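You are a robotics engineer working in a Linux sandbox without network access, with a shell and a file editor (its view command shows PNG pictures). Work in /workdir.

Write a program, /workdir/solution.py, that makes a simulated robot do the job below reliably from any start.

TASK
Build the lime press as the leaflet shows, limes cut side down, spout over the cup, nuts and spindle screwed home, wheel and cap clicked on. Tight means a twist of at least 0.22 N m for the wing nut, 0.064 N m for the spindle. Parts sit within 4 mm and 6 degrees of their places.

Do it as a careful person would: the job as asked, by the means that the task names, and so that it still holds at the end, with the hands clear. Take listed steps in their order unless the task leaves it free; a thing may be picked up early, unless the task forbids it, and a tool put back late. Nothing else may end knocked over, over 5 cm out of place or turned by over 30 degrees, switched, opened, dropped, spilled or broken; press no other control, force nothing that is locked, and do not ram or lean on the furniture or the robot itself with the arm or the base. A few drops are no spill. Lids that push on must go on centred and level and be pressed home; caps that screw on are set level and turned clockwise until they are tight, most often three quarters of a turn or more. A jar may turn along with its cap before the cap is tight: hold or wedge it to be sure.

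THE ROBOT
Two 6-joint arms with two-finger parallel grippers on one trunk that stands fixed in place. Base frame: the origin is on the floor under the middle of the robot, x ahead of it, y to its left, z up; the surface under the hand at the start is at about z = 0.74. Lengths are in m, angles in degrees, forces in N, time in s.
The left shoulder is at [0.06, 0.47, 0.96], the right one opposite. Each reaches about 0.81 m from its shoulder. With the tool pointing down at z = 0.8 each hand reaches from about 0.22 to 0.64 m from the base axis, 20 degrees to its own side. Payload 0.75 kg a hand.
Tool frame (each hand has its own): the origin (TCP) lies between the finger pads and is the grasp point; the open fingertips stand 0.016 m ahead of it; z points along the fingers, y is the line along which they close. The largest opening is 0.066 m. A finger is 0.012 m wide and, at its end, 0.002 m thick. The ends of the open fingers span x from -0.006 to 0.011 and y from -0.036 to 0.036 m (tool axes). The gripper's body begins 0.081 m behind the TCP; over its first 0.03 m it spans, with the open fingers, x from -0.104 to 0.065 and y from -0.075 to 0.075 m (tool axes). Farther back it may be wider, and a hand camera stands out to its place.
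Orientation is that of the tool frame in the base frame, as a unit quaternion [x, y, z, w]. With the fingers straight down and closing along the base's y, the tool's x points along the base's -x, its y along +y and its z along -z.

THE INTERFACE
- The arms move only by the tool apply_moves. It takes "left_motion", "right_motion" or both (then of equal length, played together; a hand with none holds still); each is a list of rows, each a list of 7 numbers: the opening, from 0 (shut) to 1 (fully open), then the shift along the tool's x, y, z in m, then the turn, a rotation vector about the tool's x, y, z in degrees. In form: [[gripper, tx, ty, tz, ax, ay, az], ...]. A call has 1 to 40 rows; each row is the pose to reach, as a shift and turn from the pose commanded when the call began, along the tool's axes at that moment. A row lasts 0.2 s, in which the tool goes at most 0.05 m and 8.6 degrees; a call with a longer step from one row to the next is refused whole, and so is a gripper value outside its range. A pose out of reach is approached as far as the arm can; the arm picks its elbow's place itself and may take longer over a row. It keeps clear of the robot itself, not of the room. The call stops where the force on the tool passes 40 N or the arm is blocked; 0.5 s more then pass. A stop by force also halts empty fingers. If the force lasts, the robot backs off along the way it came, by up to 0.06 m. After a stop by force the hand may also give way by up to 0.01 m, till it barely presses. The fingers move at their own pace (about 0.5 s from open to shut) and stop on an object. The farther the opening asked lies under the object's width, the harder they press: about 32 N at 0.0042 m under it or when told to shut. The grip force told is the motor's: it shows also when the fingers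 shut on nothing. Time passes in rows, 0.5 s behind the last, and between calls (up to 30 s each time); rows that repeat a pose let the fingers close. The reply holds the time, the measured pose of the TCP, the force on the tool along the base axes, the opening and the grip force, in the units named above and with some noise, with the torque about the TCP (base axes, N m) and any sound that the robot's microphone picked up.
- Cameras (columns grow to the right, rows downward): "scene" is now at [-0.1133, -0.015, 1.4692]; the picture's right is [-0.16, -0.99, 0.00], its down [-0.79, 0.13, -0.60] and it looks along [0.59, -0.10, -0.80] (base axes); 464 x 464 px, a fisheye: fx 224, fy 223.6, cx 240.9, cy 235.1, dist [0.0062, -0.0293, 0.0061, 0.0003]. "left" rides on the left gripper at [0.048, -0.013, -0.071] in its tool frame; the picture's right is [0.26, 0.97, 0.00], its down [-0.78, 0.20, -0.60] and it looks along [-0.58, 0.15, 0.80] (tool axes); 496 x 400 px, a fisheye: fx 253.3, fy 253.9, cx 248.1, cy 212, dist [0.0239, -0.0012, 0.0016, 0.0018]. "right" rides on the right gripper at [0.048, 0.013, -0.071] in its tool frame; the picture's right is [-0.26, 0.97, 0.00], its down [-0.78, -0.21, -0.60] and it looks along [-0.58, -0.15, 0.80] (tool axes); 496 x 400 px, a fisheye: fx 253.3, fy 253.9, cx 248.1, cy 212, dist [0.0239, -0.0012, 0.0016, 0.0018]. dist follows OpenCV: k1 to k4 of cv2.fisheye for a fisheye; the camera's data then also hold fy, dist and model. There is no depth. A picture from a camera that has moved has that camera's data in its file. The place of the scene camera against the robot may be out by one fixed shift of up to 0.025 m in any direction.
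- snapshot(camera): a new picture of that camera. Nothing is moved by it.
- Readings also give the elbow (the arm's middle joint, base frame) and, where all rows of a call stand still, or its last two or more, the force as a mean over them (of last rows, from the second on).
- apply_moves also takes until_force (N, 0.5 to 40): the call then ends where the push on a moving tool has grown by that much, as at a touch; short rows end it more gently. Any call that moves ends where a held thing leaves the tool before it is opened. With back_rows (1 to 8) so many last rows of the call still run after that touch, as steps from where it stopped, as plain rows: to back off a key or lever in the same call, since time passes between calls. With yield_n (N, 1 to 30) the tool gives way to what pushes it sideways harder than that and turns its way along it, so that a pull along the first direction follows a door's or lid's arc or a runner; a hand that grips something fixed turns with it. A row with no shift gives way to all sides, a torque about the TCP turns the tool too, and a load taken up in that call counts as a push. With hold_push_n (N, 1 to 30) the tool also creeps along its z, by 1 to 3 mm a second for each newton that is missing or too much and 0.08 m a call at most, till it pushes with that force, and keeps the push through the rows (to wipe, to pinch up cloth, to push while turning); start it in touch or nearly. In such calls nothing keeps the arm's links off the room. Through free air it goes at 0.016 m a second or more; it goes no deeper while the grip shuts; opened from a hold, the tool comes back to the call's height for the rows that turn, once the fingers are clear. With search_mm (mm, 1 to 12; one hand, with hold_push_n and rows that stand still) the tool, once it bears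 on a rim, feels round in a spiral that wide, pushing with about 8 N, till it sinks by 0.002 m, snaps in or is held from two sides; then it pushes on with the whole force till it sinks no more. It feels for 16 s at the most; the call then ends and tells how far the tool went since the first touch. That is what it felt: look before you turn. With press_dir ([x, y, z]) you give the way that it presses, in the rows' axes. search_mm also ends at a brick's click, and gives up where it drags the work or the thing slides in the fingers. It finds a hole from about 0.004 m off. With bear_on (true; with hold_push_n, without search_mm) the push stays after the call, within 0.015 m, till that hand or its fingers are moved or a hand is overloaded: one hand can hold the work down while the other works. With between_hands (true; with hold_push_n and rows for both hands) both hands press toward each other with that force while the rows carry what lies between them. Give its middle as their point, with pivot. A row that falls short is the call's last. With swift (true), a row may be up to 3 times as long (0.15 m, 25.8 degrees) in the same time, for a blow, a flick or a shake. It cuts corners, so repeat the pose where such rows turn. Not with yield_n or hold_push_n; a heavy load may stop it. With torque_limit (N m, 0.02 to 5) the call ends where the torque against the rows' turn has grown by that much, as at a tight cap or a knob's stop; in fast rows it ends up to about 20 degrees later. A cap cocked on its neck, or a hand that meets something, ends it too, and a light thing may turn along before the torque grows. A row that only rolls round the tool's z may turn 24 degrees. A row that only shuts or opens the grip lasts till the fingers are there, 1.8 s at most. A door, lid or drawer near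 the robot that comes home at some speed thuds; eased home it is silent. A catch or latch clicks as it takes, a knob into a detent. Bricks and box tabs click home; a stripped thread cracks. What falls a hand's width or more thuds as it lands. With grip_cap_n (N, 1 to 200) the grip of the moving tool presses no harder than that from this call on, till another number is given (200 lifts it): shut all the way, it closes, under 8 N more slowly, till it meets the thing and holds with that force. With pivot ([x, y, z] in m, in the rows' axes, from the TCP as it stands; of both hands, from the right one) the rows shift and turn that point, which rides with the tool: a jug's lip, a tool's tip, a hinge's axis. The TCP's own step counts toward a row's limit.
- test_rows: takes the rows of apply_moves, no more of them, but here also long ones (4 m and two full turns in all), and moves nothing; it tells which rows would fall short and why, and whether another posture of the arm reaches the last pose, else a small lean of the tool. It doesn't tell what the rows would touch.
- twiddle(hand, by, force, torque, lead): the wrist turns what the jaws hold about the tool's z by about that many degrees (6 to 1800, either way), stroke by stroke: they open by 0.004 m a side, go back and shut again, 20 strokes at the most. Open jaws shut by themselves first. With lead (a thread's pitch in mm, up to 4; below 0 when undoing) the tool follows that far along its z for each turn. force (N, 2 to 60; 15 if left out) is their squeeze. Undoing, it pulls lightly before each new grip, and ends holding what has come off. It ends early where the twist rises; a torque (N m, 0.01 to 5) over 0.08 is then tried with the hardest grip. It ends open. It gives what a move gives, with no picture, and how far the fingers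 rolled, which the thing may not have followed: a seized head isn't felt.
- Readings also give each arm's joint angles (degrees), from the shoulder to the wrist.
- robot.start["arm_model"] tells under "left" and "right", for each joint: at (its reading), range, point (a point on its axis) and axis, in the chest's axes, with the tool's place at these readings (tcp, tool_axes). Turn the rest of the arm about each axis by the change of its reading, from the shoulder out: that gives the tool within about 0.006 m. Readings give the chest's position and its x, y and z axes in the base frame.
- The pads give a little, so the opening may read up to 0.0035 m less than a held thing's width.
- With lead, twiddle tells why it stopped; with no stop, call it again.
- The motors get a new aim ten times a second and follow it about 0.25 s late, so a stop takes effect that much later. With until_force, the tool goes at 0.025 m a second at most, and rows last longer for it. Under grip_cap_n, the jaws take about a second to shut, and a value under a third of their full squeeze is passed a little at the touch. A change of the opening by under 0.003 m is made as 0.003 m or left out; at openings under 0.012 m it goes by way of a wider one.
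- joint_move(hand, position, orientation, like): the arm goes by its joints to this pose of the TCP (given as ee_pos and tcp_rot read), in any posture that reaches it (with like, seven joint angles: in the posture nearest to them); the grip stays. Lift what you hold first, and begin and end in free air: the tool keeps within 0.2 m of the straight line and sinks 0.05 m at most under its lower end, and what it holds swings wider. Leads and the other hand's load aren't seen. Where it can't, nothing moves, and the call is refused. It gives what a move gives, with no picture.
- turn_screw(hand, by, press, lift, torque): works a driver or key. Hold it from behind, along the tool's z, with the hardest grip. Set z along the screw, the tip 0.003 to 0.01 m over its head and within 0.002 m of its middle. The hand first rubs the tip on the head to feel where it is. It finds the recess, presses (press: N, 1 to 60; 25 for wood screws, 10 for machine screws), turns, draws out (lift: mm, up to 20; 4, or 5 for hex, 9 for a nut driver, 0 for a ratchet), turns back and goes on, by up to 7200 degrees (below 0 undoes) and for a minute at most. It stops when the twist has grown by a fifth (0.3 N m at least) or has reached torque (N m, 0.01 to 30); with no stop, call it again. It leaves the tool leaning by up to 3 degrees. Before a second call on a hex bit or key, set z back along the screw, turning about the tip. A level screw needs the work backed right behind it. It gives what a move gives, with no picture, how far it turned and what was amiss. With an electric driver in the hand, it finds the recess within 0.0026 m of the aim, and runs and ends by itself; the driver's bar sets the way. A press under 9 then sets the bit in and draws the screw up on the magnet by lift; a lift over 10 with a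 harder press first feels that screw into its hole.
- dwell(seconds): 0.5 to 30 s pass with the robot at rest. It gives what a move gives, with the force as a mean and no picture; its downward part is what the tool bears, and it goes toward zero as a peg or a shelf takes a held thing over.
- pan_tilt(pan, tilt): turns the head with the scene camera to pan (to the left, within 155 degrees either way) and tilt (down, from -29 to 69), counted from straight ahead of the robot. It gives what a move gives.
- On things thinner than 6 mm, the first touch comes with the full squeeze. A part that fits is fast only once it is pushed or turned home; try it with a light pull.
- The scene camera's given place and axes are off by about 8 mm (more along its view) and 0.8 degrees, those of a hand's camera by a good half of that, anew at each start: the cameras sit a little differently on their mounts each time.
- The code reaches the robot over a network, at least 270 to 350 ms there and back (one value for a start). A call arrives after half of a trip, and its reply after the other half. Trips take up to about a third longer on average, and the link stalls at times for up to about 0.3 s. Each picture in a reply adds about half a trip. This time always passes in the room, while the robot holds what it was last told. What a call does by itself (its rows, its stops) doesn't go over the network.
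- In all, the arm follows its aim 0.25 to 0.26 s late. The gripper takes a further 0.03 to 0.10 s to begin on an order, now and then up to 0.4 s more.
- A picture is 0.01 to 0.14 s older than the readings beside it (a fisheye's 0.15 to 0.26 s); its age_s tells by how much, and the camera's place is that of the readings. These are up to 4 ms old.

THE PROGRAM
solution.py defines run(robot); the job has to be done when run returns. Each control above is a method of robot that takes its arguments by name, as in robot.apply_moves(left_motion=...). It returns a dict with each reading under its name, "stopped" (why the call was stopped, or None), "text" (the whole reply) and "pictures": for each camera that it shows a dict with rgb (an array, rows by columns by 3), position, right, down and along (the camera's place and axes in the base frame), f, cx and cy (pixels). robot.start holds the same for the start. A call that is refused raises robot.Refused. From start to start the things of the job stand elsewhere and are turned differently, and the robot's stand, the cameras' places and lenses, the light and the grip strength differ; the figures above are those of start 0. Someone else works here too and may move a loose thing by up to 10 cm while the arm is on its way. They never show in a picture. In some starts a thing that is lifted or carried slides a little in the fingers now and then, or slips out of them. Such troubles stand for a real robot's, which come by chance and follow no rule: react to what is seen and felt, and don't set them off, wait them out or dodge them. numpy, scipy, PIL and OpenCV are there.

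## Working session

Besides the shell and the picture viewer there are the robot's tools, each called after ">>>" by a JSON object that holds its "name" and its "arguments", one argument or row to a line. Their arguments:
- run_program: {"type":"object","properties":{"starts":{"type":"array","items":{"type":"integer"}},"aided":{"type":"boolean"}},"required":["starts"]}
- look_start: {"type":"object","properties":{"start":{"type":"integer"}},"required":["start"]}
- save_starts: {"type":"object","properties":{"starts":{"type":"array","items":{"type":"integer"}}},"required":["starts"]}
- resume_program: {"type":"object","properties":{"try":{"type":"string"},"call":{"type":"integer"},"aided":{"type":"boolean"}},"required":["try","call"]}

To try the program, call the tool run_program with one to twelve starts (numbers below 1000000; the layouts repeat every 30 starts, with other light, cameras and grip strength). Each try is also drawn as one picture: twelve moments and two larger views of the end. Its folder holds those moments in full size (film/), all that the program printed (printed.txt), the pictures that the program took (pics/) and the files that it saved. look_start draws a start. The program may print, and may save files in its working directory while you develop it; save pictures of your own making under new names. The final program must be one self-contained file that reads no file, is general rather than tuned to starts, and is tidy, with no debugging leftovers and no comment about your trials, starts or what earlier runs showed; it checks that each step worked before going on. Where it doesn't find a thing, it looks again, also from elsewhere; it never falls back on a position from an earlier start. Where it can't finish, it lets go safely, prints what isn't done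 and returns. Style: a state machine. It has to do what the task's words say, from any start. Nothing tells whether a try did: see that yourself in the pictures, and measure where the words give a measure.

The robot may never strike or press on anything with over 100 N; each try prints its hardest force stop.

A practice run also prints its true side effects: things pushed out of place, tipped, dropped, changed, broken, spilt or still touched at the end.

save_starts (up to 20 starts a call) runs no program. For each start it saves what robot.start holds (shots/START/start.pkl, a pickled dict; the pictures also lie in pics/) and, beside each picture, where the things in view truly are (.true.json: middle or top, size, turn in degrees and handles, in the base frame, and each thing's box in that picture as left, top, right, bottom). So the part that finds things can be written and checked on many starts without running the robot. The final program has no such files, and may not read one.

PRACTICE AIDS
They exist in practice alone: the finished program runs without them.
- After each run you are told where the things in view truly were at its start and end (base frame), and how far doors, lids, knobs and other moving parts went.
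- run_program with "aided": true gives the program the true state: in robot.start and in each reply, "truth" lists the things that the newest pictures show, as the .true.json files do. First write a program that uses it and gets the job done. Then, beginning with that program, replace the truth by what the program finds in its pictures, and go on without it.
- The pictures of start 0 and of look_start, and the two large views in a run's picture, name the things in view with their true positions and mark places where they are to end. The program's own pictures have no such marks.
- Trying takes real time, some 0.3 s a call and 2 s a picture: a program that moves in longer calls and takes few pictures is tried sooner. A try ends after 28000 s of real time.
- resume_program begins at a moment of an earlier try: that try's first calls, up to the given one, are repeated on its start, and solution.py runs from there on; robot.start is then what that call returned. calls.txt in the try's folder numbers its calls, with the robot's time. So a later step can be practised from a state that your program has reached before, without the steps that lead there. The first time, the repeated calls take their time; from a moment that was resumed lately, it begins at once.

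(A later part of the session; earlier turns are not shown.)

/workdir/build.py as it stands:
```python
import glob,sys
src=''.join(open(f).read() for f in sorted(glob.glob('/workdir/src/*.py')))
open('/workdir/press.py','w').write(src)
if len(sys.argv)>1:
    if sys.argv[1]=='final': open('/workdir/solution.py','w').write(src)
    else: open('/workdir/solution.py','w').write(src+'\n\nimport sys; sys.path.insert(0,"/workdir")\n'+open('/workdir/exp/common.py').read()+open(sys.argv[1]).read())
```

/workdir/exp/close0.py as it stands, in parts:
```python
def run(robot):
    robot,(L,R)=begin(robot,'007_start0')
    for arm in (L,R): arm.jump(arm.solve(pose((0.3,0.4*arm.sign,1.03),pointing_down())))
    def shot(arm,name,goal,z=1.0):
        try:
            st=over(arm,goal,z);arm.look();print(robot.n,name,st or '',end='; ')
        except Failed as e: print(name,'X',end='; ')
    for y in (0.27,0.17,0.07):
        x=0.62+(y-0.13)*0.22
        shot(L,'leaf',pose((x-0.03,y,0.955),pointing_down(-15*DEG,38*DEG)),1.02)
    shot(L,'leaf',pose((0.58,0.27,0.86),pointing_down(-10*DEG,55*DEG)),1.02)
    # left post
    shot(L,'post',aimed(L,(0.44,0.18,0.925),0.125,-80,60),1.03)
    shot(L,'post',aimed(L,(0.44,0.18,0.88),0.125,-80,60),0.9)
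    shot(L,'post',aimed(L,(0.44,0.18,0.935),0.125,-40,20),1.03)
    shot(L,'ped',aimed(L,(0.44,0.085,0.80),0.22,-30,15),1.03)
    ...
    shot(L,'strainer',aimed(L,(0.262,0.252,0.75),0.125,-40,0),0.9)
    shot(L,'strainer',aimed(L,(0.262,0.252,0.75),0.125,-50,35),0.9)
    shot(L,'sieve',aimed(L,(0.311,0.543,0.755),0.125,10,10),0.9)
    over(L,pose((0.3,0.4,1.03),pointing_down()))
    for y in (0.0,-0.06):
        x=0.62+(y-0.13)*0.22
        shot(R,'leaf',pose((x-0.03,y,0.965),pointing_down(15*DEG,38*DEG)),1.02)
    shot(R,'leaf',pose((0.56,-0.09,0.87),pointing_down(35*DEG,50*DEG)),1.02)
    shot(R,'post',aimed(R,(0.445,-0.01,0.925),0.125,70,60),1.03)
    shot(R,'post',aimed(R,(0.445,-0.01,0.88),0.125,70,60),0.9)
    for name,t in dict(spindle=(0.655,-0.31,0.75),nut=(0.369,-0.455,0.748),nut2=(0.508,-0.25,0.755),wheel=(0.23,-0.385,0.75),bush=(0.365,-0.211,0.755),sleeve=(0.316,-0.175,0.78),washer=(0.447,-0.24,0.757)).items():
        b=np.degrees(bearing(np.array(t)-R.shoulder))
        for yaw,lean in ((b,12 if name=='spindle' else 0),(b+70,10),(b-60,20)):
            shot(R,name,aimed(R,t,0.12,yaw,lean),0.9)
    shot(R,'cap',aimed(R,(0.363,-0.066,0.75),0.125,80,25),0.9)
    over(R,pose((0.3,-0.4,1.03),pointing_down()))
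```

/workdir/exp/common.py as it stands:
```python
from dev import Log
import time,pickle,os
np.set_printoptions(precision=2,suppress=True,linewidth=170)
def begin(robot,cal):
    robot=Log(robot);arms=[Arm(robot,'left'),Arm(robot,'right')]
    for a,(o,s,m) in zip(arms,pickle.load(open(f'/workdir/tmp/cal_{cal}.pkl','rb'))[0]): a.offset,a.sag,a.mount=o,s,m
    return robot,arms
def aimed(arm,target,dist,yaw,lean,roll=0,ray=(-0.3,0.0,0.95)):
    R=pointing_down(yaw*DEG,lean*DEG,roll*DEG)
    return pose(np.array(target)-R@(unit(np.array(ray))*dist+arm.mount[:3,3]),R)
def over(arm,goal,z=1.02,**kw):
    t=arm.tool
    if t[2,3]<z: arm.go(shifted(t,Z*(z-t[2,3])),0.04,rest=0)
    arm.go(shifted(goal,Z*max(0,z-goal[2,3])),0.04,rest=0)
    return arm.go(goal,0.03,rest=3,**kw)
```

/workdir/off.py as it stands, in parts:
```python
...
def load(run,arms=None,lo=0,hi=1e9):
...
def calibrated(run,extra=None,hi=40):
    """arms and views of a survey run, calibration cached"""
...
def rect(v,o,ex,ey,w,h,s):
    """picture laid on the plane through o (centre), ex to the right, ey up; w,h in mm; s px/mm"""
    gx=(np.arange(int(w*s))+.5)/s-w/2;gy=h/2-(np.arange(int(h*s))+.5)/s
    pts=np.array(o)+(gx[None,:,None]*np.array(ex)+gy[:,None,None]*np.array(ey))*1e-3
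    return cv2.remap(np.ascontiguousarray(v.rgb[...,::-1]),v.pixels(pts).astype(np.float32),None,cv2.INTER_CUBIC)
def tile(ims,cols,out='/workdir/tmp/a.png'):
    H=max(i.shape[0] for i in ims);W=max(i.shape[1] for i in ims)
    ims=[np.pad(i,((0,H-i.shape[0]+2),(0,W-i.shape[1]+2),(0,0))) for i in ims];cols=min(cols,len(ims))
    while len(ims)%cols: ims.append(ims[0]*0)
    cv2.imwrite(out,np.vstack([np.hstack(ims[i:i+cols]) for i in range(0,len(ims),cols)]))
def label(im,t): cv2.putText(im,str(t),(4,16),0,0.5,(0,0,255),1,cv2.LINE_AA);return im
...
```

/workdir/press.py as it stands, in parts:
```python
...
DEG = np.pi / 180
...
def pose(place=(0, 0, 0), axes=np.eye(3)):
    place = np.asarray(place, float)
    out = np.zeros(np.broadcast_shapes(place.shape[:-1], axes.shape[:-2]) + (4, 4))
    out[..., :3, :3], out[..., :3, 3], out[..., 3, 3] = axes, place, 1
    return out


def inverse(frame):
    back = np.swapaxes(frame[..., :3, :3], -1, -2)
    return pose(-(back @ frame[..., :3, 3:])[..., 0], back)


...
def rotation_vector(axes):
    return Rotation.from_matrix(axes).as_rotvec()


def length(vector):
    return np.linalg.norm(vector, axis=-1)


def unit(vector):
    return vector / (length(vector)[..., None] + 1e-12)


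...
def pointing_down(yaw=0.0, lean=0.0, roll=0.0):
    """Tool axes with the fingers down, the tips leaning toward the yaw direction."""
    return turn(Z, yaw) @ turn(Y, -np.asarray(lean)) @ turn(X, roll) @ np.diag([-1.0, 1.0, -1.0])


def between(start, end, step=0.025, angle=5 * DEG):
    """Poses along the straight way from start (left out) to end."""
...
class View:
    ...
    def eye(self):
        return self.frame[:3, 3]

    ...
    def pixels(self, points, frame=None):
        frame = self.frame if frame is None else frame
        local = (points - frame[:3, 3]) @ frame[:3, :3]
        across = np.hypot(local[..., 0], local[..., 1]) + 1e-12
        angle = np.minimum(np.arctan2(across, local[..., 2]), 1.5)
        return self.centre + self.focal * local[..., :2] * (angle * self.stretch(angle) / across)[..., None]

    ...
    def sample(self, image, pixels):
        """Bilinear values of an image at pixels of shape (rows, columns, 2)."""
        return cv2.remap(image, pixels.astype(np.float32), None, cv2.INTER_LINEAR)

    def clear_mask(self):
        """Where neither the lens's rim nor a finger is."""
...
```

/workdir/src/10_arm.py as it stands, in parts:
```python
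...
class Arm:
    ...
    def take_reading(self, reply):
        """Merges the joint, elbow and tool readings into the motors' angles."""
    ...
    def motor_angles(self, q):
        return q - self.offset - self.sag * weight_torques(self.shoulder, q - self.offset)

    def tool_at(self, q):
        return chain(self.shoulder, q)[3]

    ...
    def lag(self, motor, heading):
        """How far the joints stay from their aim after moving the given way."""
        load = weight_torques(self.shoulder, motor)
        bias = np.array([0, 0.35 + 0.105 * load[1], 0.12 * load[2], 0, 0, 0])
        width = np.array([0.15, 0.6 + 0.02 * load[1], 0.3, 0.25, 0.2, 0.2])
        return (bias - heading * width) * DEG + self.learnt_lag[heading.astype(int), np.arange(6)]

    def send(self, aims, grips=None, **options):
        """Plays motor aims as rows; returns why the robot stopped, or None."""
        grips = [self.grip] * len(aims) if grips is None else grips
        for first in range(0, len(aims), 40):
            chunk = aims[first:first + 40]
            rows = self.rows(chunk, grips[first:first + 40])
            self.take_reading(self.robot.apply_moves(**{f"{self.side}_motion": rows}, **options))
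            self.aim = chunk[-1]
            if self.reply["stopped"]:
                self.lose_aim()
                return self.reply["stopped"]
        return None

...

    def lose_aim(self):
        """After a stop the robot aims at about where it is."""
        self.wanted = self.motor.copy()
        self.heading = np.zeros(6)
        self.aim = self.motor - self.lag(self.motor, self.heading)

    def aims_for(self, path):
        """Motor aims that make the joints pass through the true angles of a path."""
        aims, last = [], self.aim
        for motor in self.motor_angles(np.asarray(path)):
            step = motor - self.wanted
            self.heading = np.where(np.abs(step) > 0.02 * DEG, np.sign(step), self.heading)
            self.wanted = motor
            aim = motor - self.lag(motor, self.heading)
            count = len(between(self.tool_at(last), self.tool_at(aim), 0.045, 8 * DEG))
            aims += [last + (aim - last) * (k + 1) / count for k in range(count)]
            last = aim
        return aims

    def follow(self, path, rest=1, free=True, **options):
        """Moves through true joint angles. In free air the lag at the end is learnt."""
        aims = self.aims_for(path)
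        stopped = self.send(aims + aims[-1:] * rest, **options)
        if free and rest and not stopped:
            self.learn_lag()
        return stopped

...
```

View /workdir/tmp/b.png

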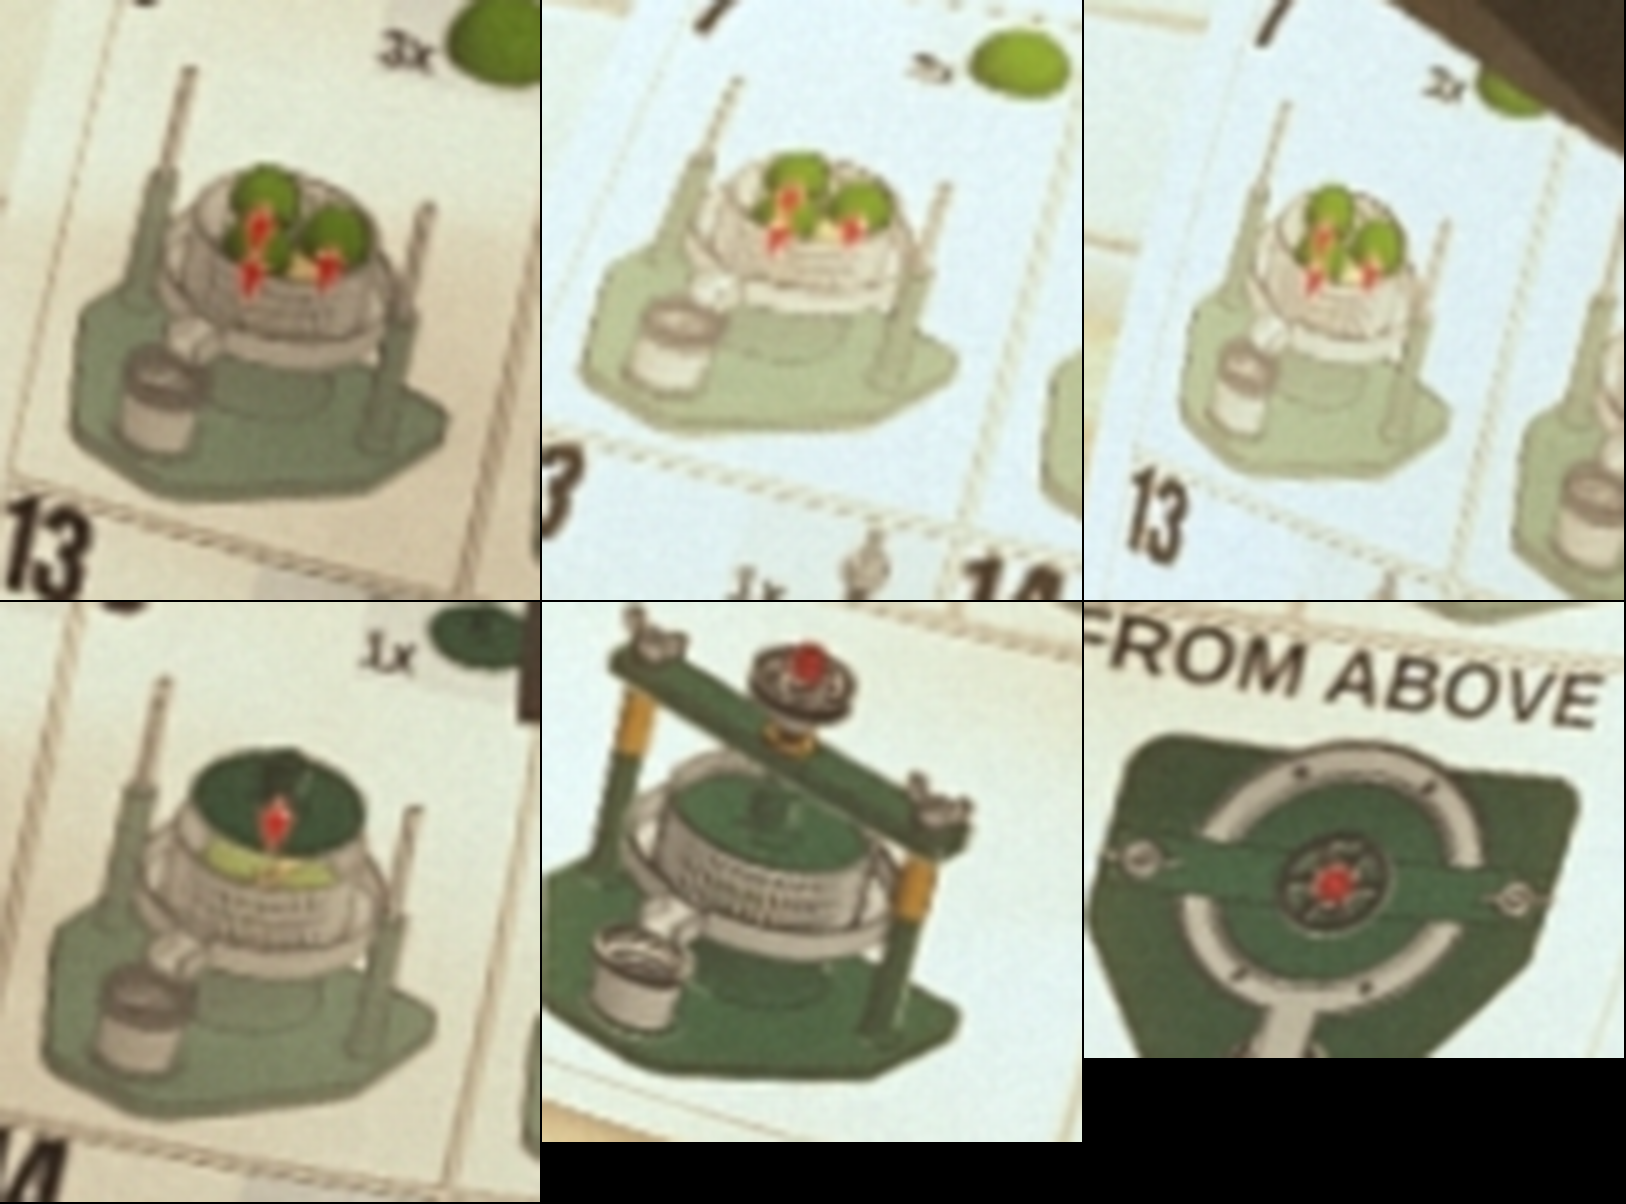

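View /workdir/tmp/a.png

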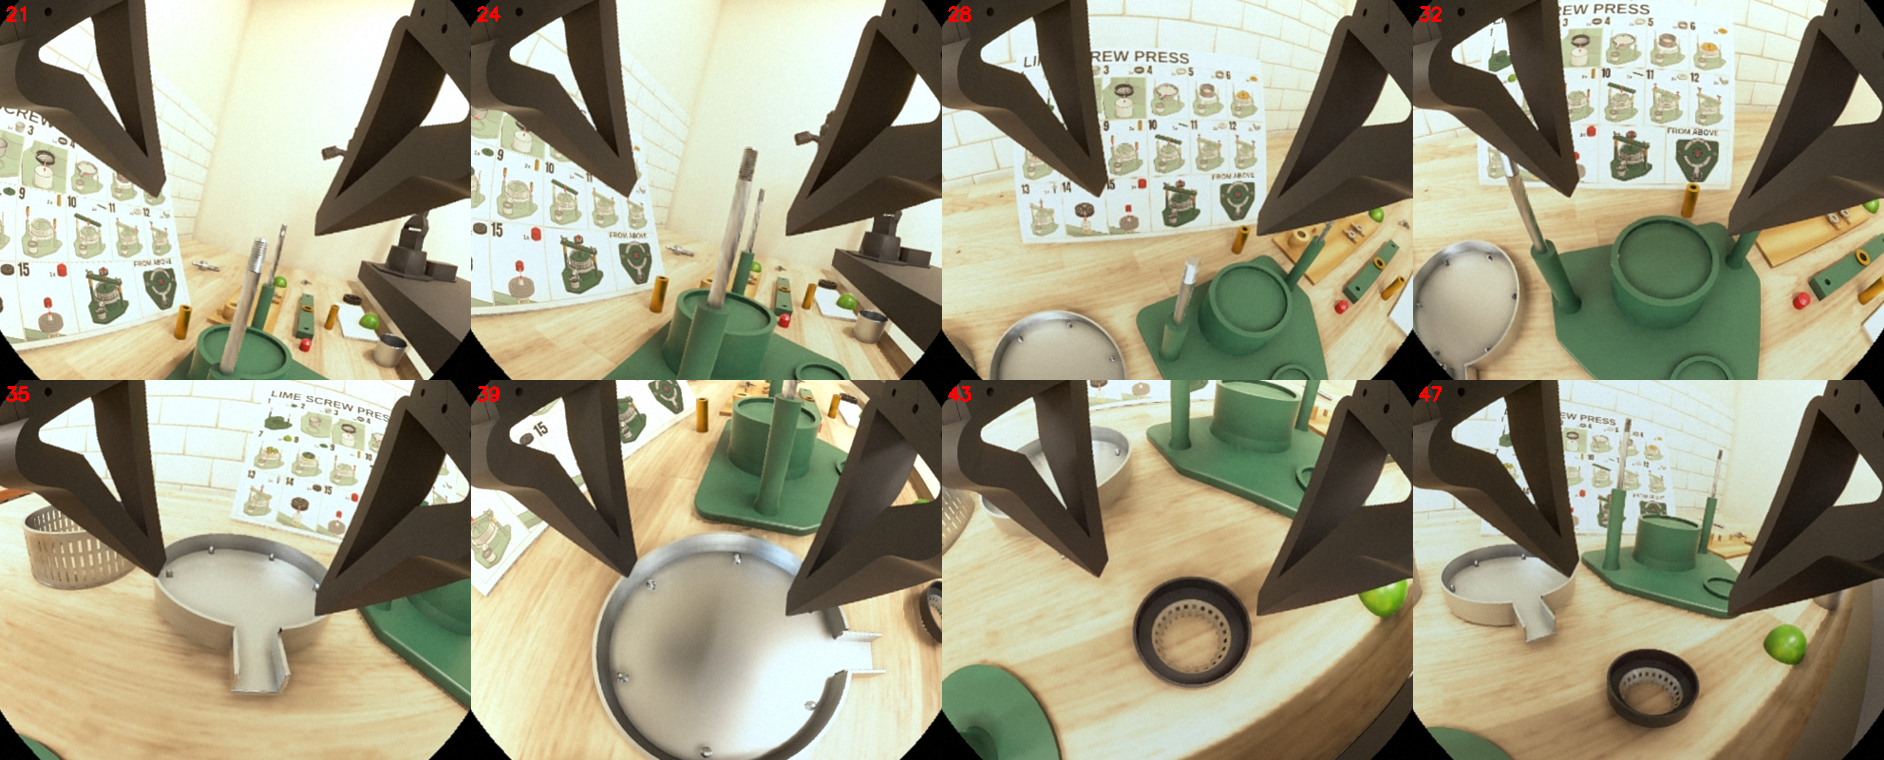

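```bash
cd /workdir && python3 - <<'EOF'
s=open('src/10_arm.py').read()
a=s.index('    def send(self');b=s.index('    def lose_aim')
s=s[:a]+'''    def send(self, aims, **options):
        """Plays motor aims as rows; returns why the robot stopped, or None."""
        tools = self.tool_at(np.array([self.aim, *aims]))
        steps = np.concatenate([between(a, b, 0.048, 8.4 * DEG) for a, b in zip(tools, tools[1:])])
        start = tools[0]
        for first in range(0, len(steps), 40):
            chunk = steps[first:first + 40]
            self.take_reading(self.robot.apply_moves(**{f"{self.side}_motion": self.rows(start, chunk)}, **options))
            start = chunk[-1]
            if self.reply["stopped"]:
                self.lose_aim()
                return self.reply["stopped"]
        self.aim = aims[-1]
        return None

    def rows(self, start, tools):
        steps = inverse(start) @ tools
        turns = rotation_vector(steps[:, :3, :3]) / DEG
        return np.column_stack([np.full(len(steps), self.grip), steps[:, :3, 3], turns]).tolist()

'''+s[b:]
a=s.index('        aims, last = [], self.aim');b=s.index('    def follow')
s=s[:a]+'''        aims = []
        for motor in self.motor_angles(np.asarray(path)):
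            step = motor - self.wanted
            self.heading = np.where(np.abs(step) > 0.02 * DEG, np.sign(step), self.heading)
            self.wanted = motor
            aims.append(motor - self.lag(motor, self.heading))
        return aims

'''+s[b:]
open('src/10_arm.py','w').write(s)
s=open('exp/close0.py').read()
a=s.index('    for y in (0.27');b=s.index("    shot(R,'post'")
s=s[:a]+"    shot(L,'sieve',aimed(L,(0.311,0.543,0.755),0.125,10,5),0.9)\n    over(L,pose((0.3,0.4,1.03),pointing_down()))\n"+s[b:]
s=s.replace("(0.655,-0.31,0.75)","(0.646,-0.313,0.753)").replace("(b+70,10),(b-60,20)","(b+70,12),(b-60,12)").replace("0.12,yaw,lean)","0.115,yaw,lean,ray=(-0.45,-0.12,0.9))")
open('exp/close0.py','w').write(s)
EOF
python3 build.py exp/close0.py
```

```text
(no output)
```

>>> {"name": "run_program", "arguments": {
  "starts": [0]
}}

```text
start 0: the program ran to its end; ended at 222 s after 104 calls; force stops 0; side effects: none; picture: runs/009_start0/film.png
truly, at the start (base frame, m): screw press base middle [0.397, 0.083, 0.837], turned -88.0 degrees; juice cup middle [0.22, -0.076, 0.76], turned 32.0 degrees; pip strainer middle [0.262, 0.252, 0.751], turned -103.0 degrees; juice pan middle [0.433, 0.302, 0.754], turned -85.0 degrees; slotted press ring middle [0.464, 0.468, 0.765], turned 86.0 degrees; brass sieve middle [0.311, 0.543, 0.752], turned -69.0 degrees; lime half middle [0.226, 0.108, 0.753], turned 24.0 degrees; lime half middle [0.223, -0.21, 0.761], turned 65.0 degrees; lime half middle [0.446, -0.39, 0.753], turned 23.0 degrees; press plate middle [0.237, 0.391, 0.759], turned -97.0 degrees; crossbar middle [0.365, -0.211, 0.75], turned -90.0 degrees; brass sleeve middle [0.54, 0.011, 0.765], turned 100.0 degrees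; washer middle [0.447, -0.22, 0.757], turned -90.0 degrees; brass sleeve middle [0.316, -0.175, 0.765], turned 30.0 degrees; washer middle [0.447, -0.26, 0.757], turned -90.0 degrees; wing nut middle [0.369, -0.455, 0.748], turned -150.0 degrees
truly, at the end (base frame, m): screw press base middle [0.397, 0.083, 0.837], turned -88.0 degrees; juice cup middle [0.22, -0.076, 0.76], turned 32.0 degrees; pip strainer middle [0.262, 0.252, 0.751], turned -103.0 degrees; juice pan middle [0.433, 0.302, 0.754], turned -85.0 degrees; slotted press ring middle [0.464, 0.468, 0.765], turned 86.0 degrees; brass sieve middle [0.311, 0.543, 0.752], turned -69.0 degrees; lime half middle [0.226, 0.108, 0.753], turned 24.0 degrees; lime half middle [0.223, -0.21, 0.761], turned 65.0 degrees; lime half middle [0.446, -0.39, 0.753], turned 23.0 degrees; press plate middle [0.237, 0.391, 0.759], turned -97.0 degrees; crossbar middle [0.365, -0.211, 0.75], turned -90.0 degrees; brass sleeve middle [0.316, -0.175, 0.765], turned 30.0 degrees; wing nut middle [0.369, -0.455, 0.748], turned -150.0 degrees; spindle middle [0.646, -0.313, 0.753], turned -89.0 degrees; hand wheel middle [0.229, -0.385, 0.748], turned 62.0 degrees; end cap middle [0.363, -0.07, 0.749], turned -89.0 degrees
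5 sieve ; 11 post ; 14 post ; 17 spindle ; 21 spindle ; 25 spindle ; 29 nut ; 33 nut ; 37 nut ; 41 nut2 ; 45 nut2 ; 49 nut2 ; 53 wheel ; 57 wheel ; 61 wheel ; 65 bush ; 69 bush ; 73 bush ; 77 sleeve ; 81 sleeve ; 85 sleeve ; 89 washer ; 93 washer ; 97 washer ; 101 cap ;
```

```bash
cd /workdir && python3 - <<'EOF'
from off import *
arms,_=calibrated('007_start0');_,V=load('009',arms);V={v.n:v for v in V}
def face(v,c,w,s):
    d=P.unit(np.array(c)-v.eye);ex=P.unit(np.cross(d,P.Z)) if abs(d[2])<0.97 else np.array([0,-1.,0]);ex=P.unit(ex-d*(ex@d));ey=np.cross(ex,d)
    return label(rect(v,c,ex,ey,w,w,s),v.n)
T=dict(spindle=((0.646,-0.313,0.753),90,(17,21,25)),nut=((0.369,-0.455,0.748),56,(29,33,37)),nut2=((0.503,-0.251,0.756),56,(41,45,49)),wheel=((0.229,-0.385,0.748),70,(53,57,61)))
ims=[face(V[n],c,w,450/w) for c,w,ns in T.values() for n in ns]
tile(ims,3)
T=dict(post=((0.445,-0.01,0.92),56,(11,14)),cap=((0.363,-0.07,0.749),40,(101,)),bush=((0.365,-0.211,0.755),56,(65,69,73)),sleeve=((0.316,-0.175,0.775),66,(77,81,85)),washer=((0.447,-0.24,0.757),70,(89,93,97)))
ims=[face(V[n],c,w,450/w) for c,w,ns in T.values() for n in ns]
tile(ims,3,'tmp/b.png')
EOF
```

```text
(no output)
```

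View /workdir/tmp/a.png

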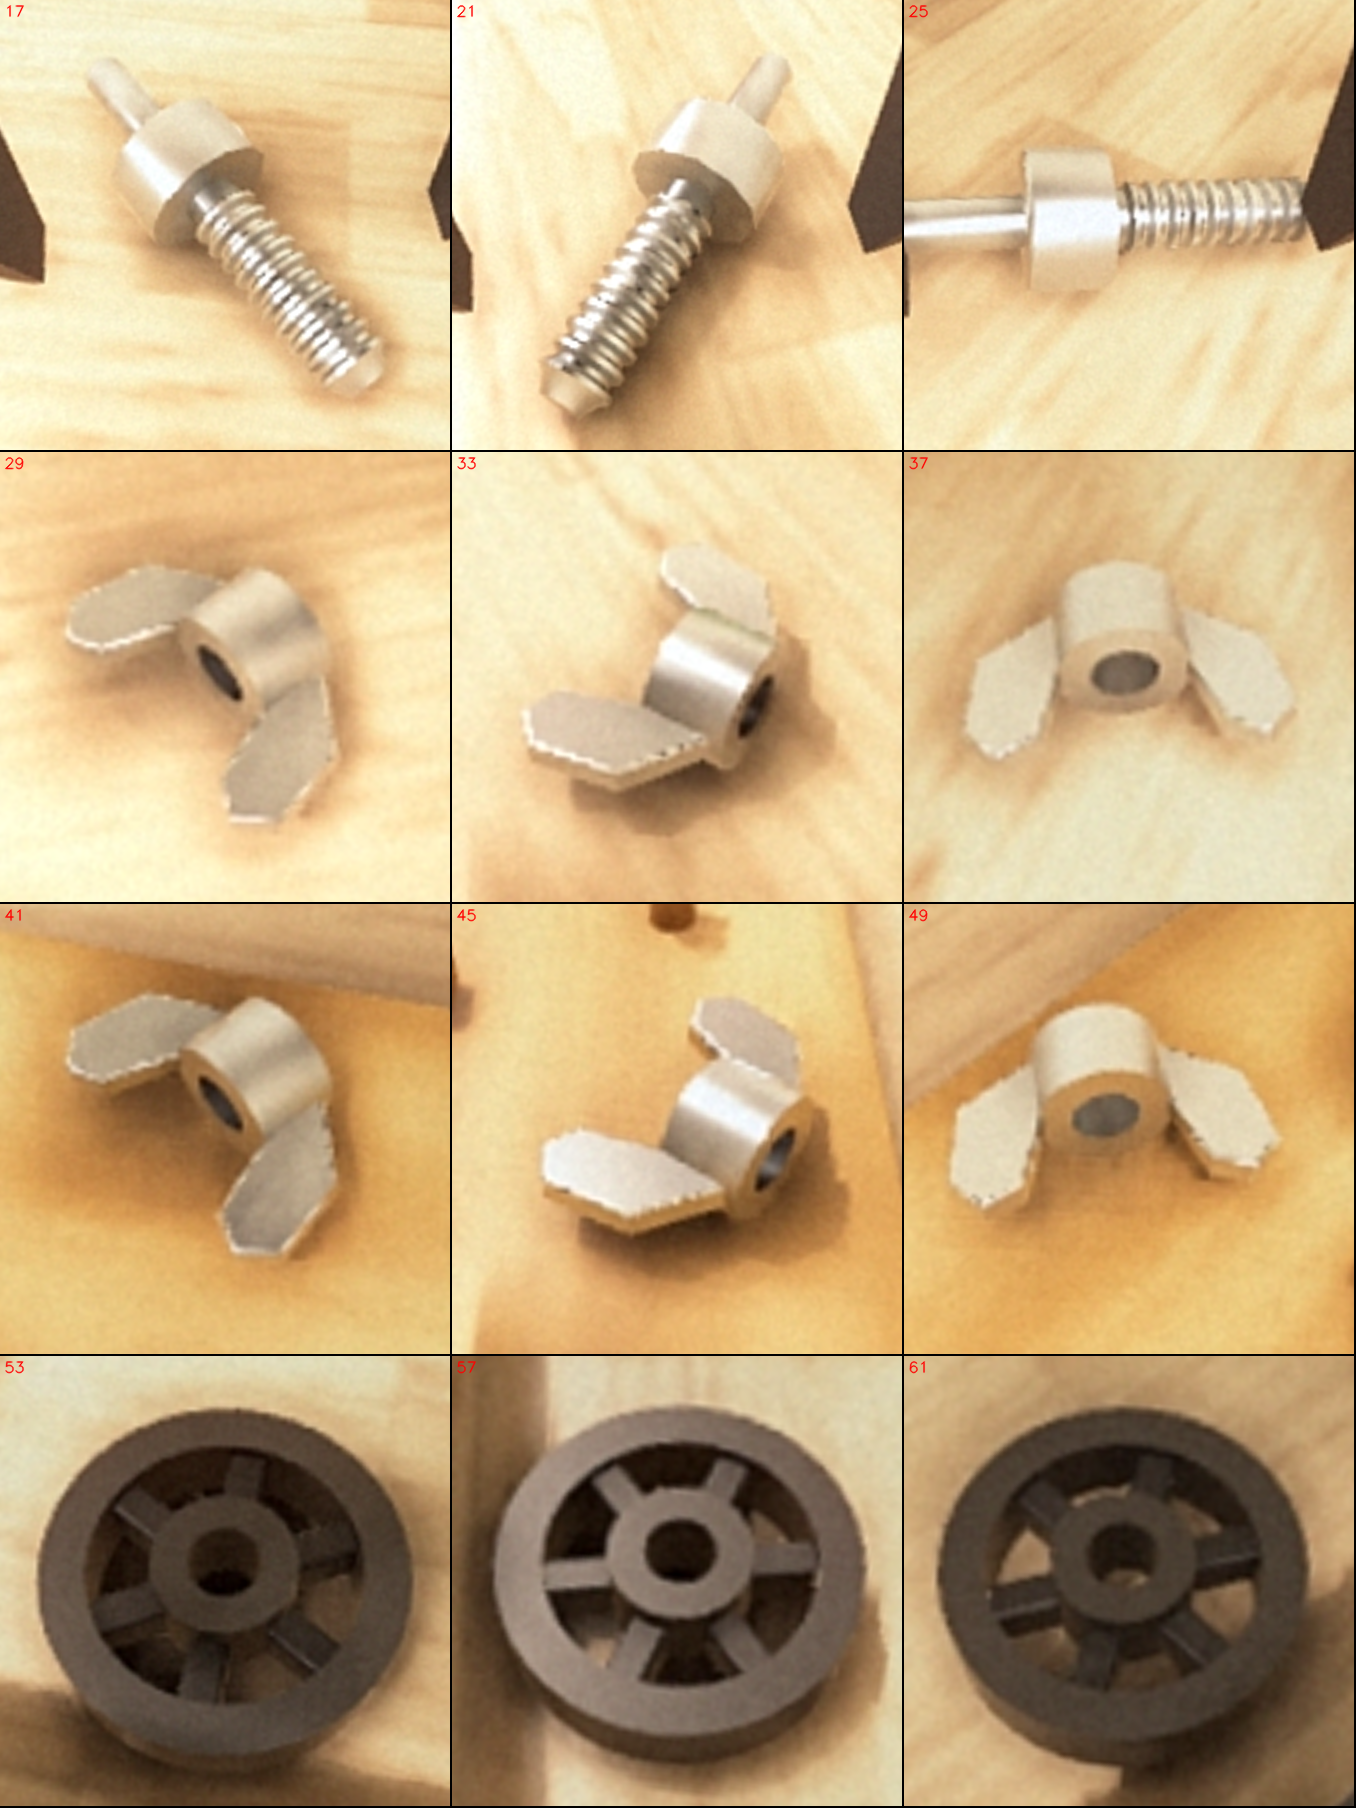

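View /workdir/tmp/b.png

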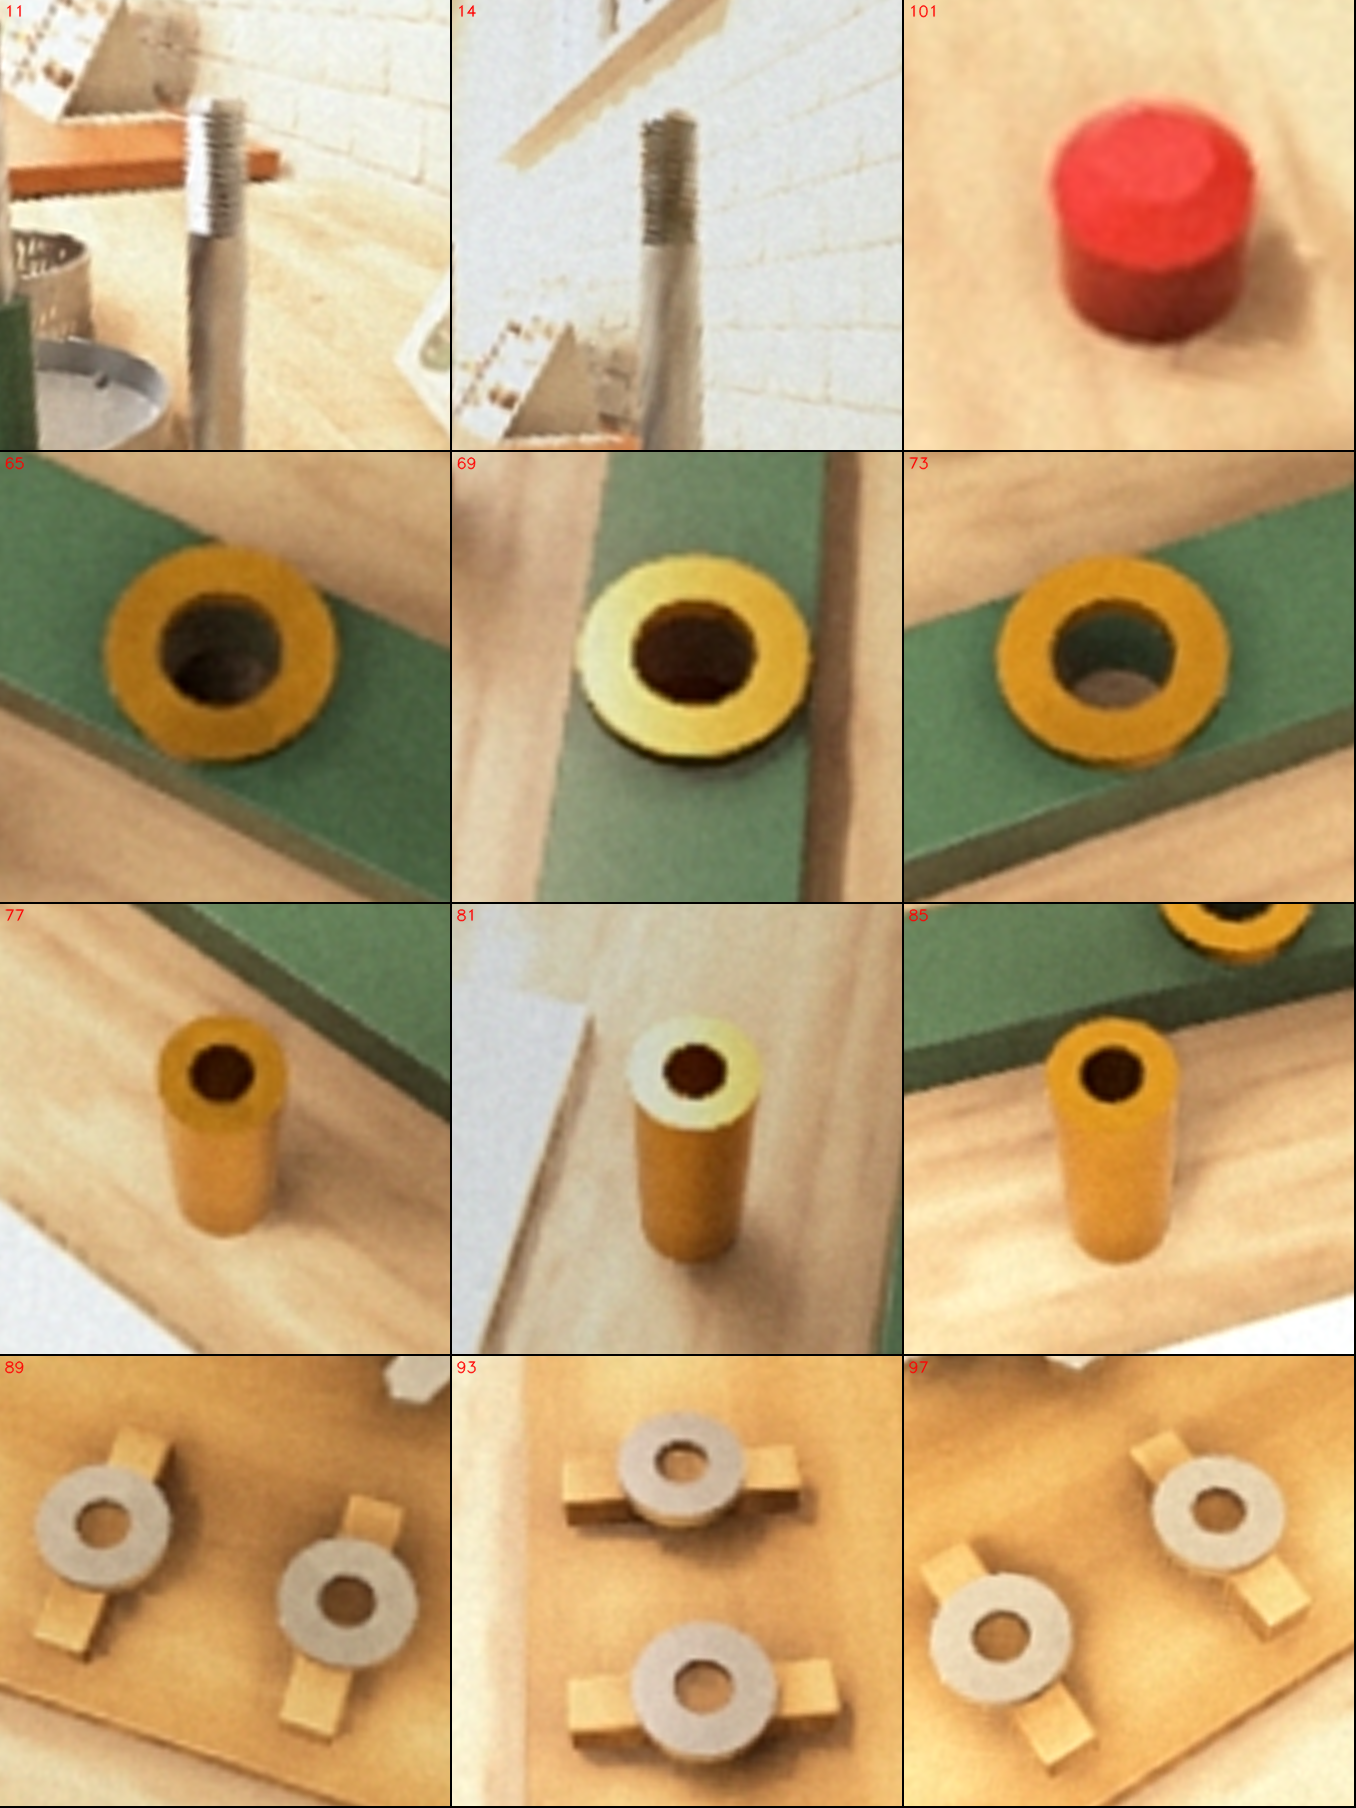

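```bash
cd /workdir && cat > prof.py <<'EOF'
from off import *
def allviews(start):
    arms,V=calibrated(f'007_start{start}')
    for r in {0:['008','009'],14:['005']}[start]:
        a,_=calibrated(f'007_start{start}');V=V+[v for v in load(r,a)[1] if v.arm]
    for v in V:
        v.img=cv2.GaussianBlur(np.sqrt(v.rgb.astype(np.float32)),(0,0),0.5);v.mask=v.clear_mask()
    return V
def near(V,c,n=6):
    out=[]
    for v in V:
        p=v.pixels(np.array(c));
        if 0<p[0]<495 and 0<p[1]<399 and v.mask[int(p[1]),int(p[0])]: out.append((P.length(v.eye-c),v))
    return [v for d,v in sorted(out,key=lambda t:t[0])[:n]]
def resp(v,c,R,Zs,n=72,ax=np.eye(3)):
    a=np.arange(n)*2*np.pi/n;d=np.stack([np.cos(a),np.sin(a),0*a],-1)@ax.T;t=np.stack([-np.sin(a),np.cos(a),0*a],-1)@ax.T
    p=c+(R[:,None,None]*d+Zs[:,None,None]*ax[:,2])*1e-3;u=v.pixels(p);nn=P.unit(v.pixels(p+t*1e-4)-u)[...,::-1]*[1,-1]
    g=v.sample(v.img,u+nn*.6)-v.sample(v.img,u-nn*.6);m=v.sample(v.mask,u)>0
    g=np.sqrt((g**2).sum(-1));return np.where(m,g/(g+1.5),np.nan)
def pmap(V,c,rr,zz,s):
    r=np.arange(*rr,1/s);z=np.arange(*zz,1/s)[::-1];R,Zs=[a.ravel() for a in np.meshgrid(r,z)]
    out=[]
    for k in range(0,len(R),8000): out.append(np.nanmean(np.concatenate([resp(v,c,R[k:k+8000],Zs[k:k+8000]) for v in V],1),1))
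    return r,z,np.concatenate(out).reshape(len(z),len(r))
def centre(V,c,r,z):
    from scipy.optimize import minimize
    f=lambda x:-np.nanmean([resp(v,c+np.r_[x[:2],0]*1e-3,x[2:3],x[3:4]) for v in V])
    best=min((minimize(f,[0,0,r+dr,z],method='Nelder-Mead',options=dict(initial_simplex=np.array([0,0,r+dr,z])+np.vstack([np.zeros(4),np.eye(4)]),xatol=.02,fatol=1e-5)) for dr in (-1,0,1)),key=lambda o:o.fun)
    return c+np.r_[best.x[:2],0]*1e-3,best.x
def show(name,V,c,r0,z0,rr,zz,s=4,n=5):
    from scipy.ndimage import maximum_filter
    c=np.array([*c,0.74]);W=near(V,c+[0,0,z0*1e-3],n);c,x=centre(W,c,r0,z0)
    r,z,m=pmap(W,c,rr,zz,s);pk=np.argwhere((m==maximum_filter(m,int(s*1.2)|1))&(m>np.percentile(m,80)));pk=sorted(pk,key=lambda p:-m[tuple(p)])[:8]
    print(name,[v.n for v in W],c[:2]*1e3,x,' '.join(f'({r[j]:.1f},{z[i]:.1f}:{m[i,j]:.2f})' for i,j in pk))
    k=480/max(m.shape);im=cv2.applyColorMap(cv2.resize(((m-m.min())/np.ptp(m)*255).astype(np.uint8),None,fx=k,fy=k),cv2.COLORMAP_TURBO)
    return label(im,f'{name} r{rr} z{zz}')
EOF
python3 - <<'EOF' 2>&1 | grep -v -i warn
from prof import *
A=allviews(0);B=allviews(14)
ims=[show('cup',B,(0.332,0.024),25.5,40,(15,32),(-4,45)),
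show('strainer',A,(0.262,0.252),27.5,23,(8,32),(-4,28)),
show('pan',A,(0.4475,0.303),76,28,(50,80),(-4,33)),
show('ring',B,(0.564,0.464),59,50,(48,64),(-4,55)),
show('sieve',A,(0.311,0.543),53.5,3,(0,58),(-4,28),3),
show('plate',B,(0.34,0.31),54,5,(0,58),(-4,44),3),
show('sleeve',A,(0.316,-0.175),9,50,(0,12),(-4,55),5,3),
show('washer',A,(0.447,-0.22),10.5,19,(0,14),(10,24),10,3),
show('wheel',A,(0.229,-0.385),27.5,16,(0,32),(-4,22),6,3),
show('cap',B,(0.363,-0.07),7.5,14,(0,12),(-4,22),8,1) if 0 else show('cap',A,(0.363,-0.07),8,14,(0,12),(-4,22),8,3),
show('bush',A,(0.365,-0.211),14,20,(0,18),(8,26),8,3),
show('hole',A,(0.365,-0.306),4.5,16,(0,10),(8,26),8,4),
show('ped',A,(0.442,0.0845),40,60,(25,50),(5,75),4),
show('cupring',A,(0.325,0.080),28,18,(18,36),(5,25),6),
show('post',A,(0.439,0.1795),9,105,(0,14),(90,125),6),
]
tile(ims,5)
EOF
```

```text
cup [27, 116, 37, 17, 113] [326.951  24.71 ] [-5.049  0.71  25.159 40.1  ] (25.2,40.0:0.53) (22.8,1.2:0.35) (18.2,11.5:0.28) (17.0,16.2:0.27) (20.0,5.2:0.26) (19.8,7.0:0.26)
strainer [43, 47, 4, 15, 17] [265.684 253.868] [ 3.684  1.868 26.909 23.473] (27.0,23.2:0.61) (20.0,12.5:0.50) (27.8,11.2:0.48) (15.5,1.0:0.40) (15.2,-0.5:0.40) (19.0,8.0:0.38) (25.0,1.5:0.38) (18.2,9.0:0.37)
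pan [39, 35, 6, 10, 47] [449.662 305.505] [ 2.162  2.505 74.027 27.116] (74.0,27.0:0.51) (76.2,27.5:0.38) (72.5,10.0:0.33) (74.5,6.0:0.28) (75.2,7.5:0.27) (76.0,23.2:0.27) (74.8,3.5:0.27) (67.2,16.0:0.25)
ring [147, 151, 6, 159, 139] [561.235 463.   ] [-2.765 -1.    55.452 48.914] (55.5,49.0:0.56) (58.5,-2.5:0.35) (53.0,44.8:0.26) (51.8,2.2:0.23) (48.0,53.2:0.23) (57.8,2.2:0.23) (50.2,37.0:0.23) (49.8,4.0:0.22)
sieve [5, 4, 15, 14, 11] [313.107 545.739] [ 2.107  2.739 53.756  2.077] (4.0,1.0:0.58) (4.7,2.3:0.58) (0.0,14.3:0.57) (1.3,16.7:0.57) (0.0,-0.7:0.56) (1.7,1.7:0.54) (0.0,18.7:0.53) (3.3,17.7:0.52)
plate [135, 131, 127, 123, 139] [335.776 310.1  ] [-4.224  0.1   53.737  5.786] (53.7,5.7:0.47) (11.3,38.3:0.41) (16.0,6.7:0.28) (0.0,28.0:0.27) (12.0,29.0:0.23) (12.3,18.0:0.23) (12.0,27.0:0.23) (12.3,21.0:0.23)
sleeve [73, 65, 85] [ 318.027 -172.938] [ 2.027  2.062  8.931 48.87 ] (4.4,49.0:0.79) (9.0,48.8:0.54) (0.0,40.4:0.52) (0.0,54.8:0.44) (7.4,54.8:0.41) (1.2,54.8:0.39) (9.4,0.6:0.37) (5.2,54.4:0.37)
washer [49, 41, 97] [ 449.17  -218.363] [ 2.17   1.637 10.646 19.035] (4.3,19.2:0.67) (10.7,18.9:0.54) (0.0,23.8:0.34) (0.1,10.0:0.33)
wheel [53, 57, 61] [ 229.17  -384.683] [ 0.17   0.317 27.832 14.178] (5.3,16.3:0.60) (27.8,14.2:0.57) (0.0,11.7:0.55) (20.7,14.3:0.53) (1.3,9.5:0.49) (11.0,16.3:0.48) (0.5,8.2:0.46) (0.3,7.0:0.45)
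cap [101, 85, 89] [365.519 -68.638] [ 2.519  1.362  8.868 12.551] (8.9,12.5:0.59) (8.9,-0.9:0.56) (5.0,17.0:0.49) (0.0,21.0:0.38) (11.9,5.9:0.37) (11.9,3.9:0.36)
bush [73, 69, 89] [ 366.993 -209.28 ] [ 1.993  1.72  14.116 19.008] (7.5,19.0:0.78) (14.1,19.1:0.66) (11.4,8.2:0.49) (3.9,9.6:0.45)
hole [93, 97, 65, 77] [ 365.803 -303.469] [ 0.803  2.531  4.684 15.32 ] (4.6,15.4:0.76) (0.0,9.4:0.54) (0.1,22.8:0.45) (0.9,21.1:0.41)
ped [32, 14, 24, 11, 21] [442.408  86.639] [ 0.408  2.139 40.152 66.852] (41.2,71.5:0.50) (40.2,66.8:0.44) (47.2,71.8:0.42) (45.5,64.0:0.36) (29.8,74.8:0.24) (49.2,57.0:0.23) (49.8,47.8:0.18) (49.8,15.2:0.18)
cupring [101, 17, 37, 81, 35] [330.507  80.573] [ 5.507  0.573 26.438 15.391] (26.5,15.3:0.56) (27.0,12.3:0.53) (23.7,13.5:0.52) (27.8,13.8:0.51)
post [24, 39, 32, 28, 13] [439.135 181.409] [  0.135   1.909   9.16  109.696] (0.0,110.2:0.34) (9.0,112.2:0.33) (3.7,114.3:0.33) (2.7,113.7:0.32) (0.0,113.7:0.32) (4.2,116.7:0.32) (2.8,110.8:0.31) (4.7,120.8:0.31)
```

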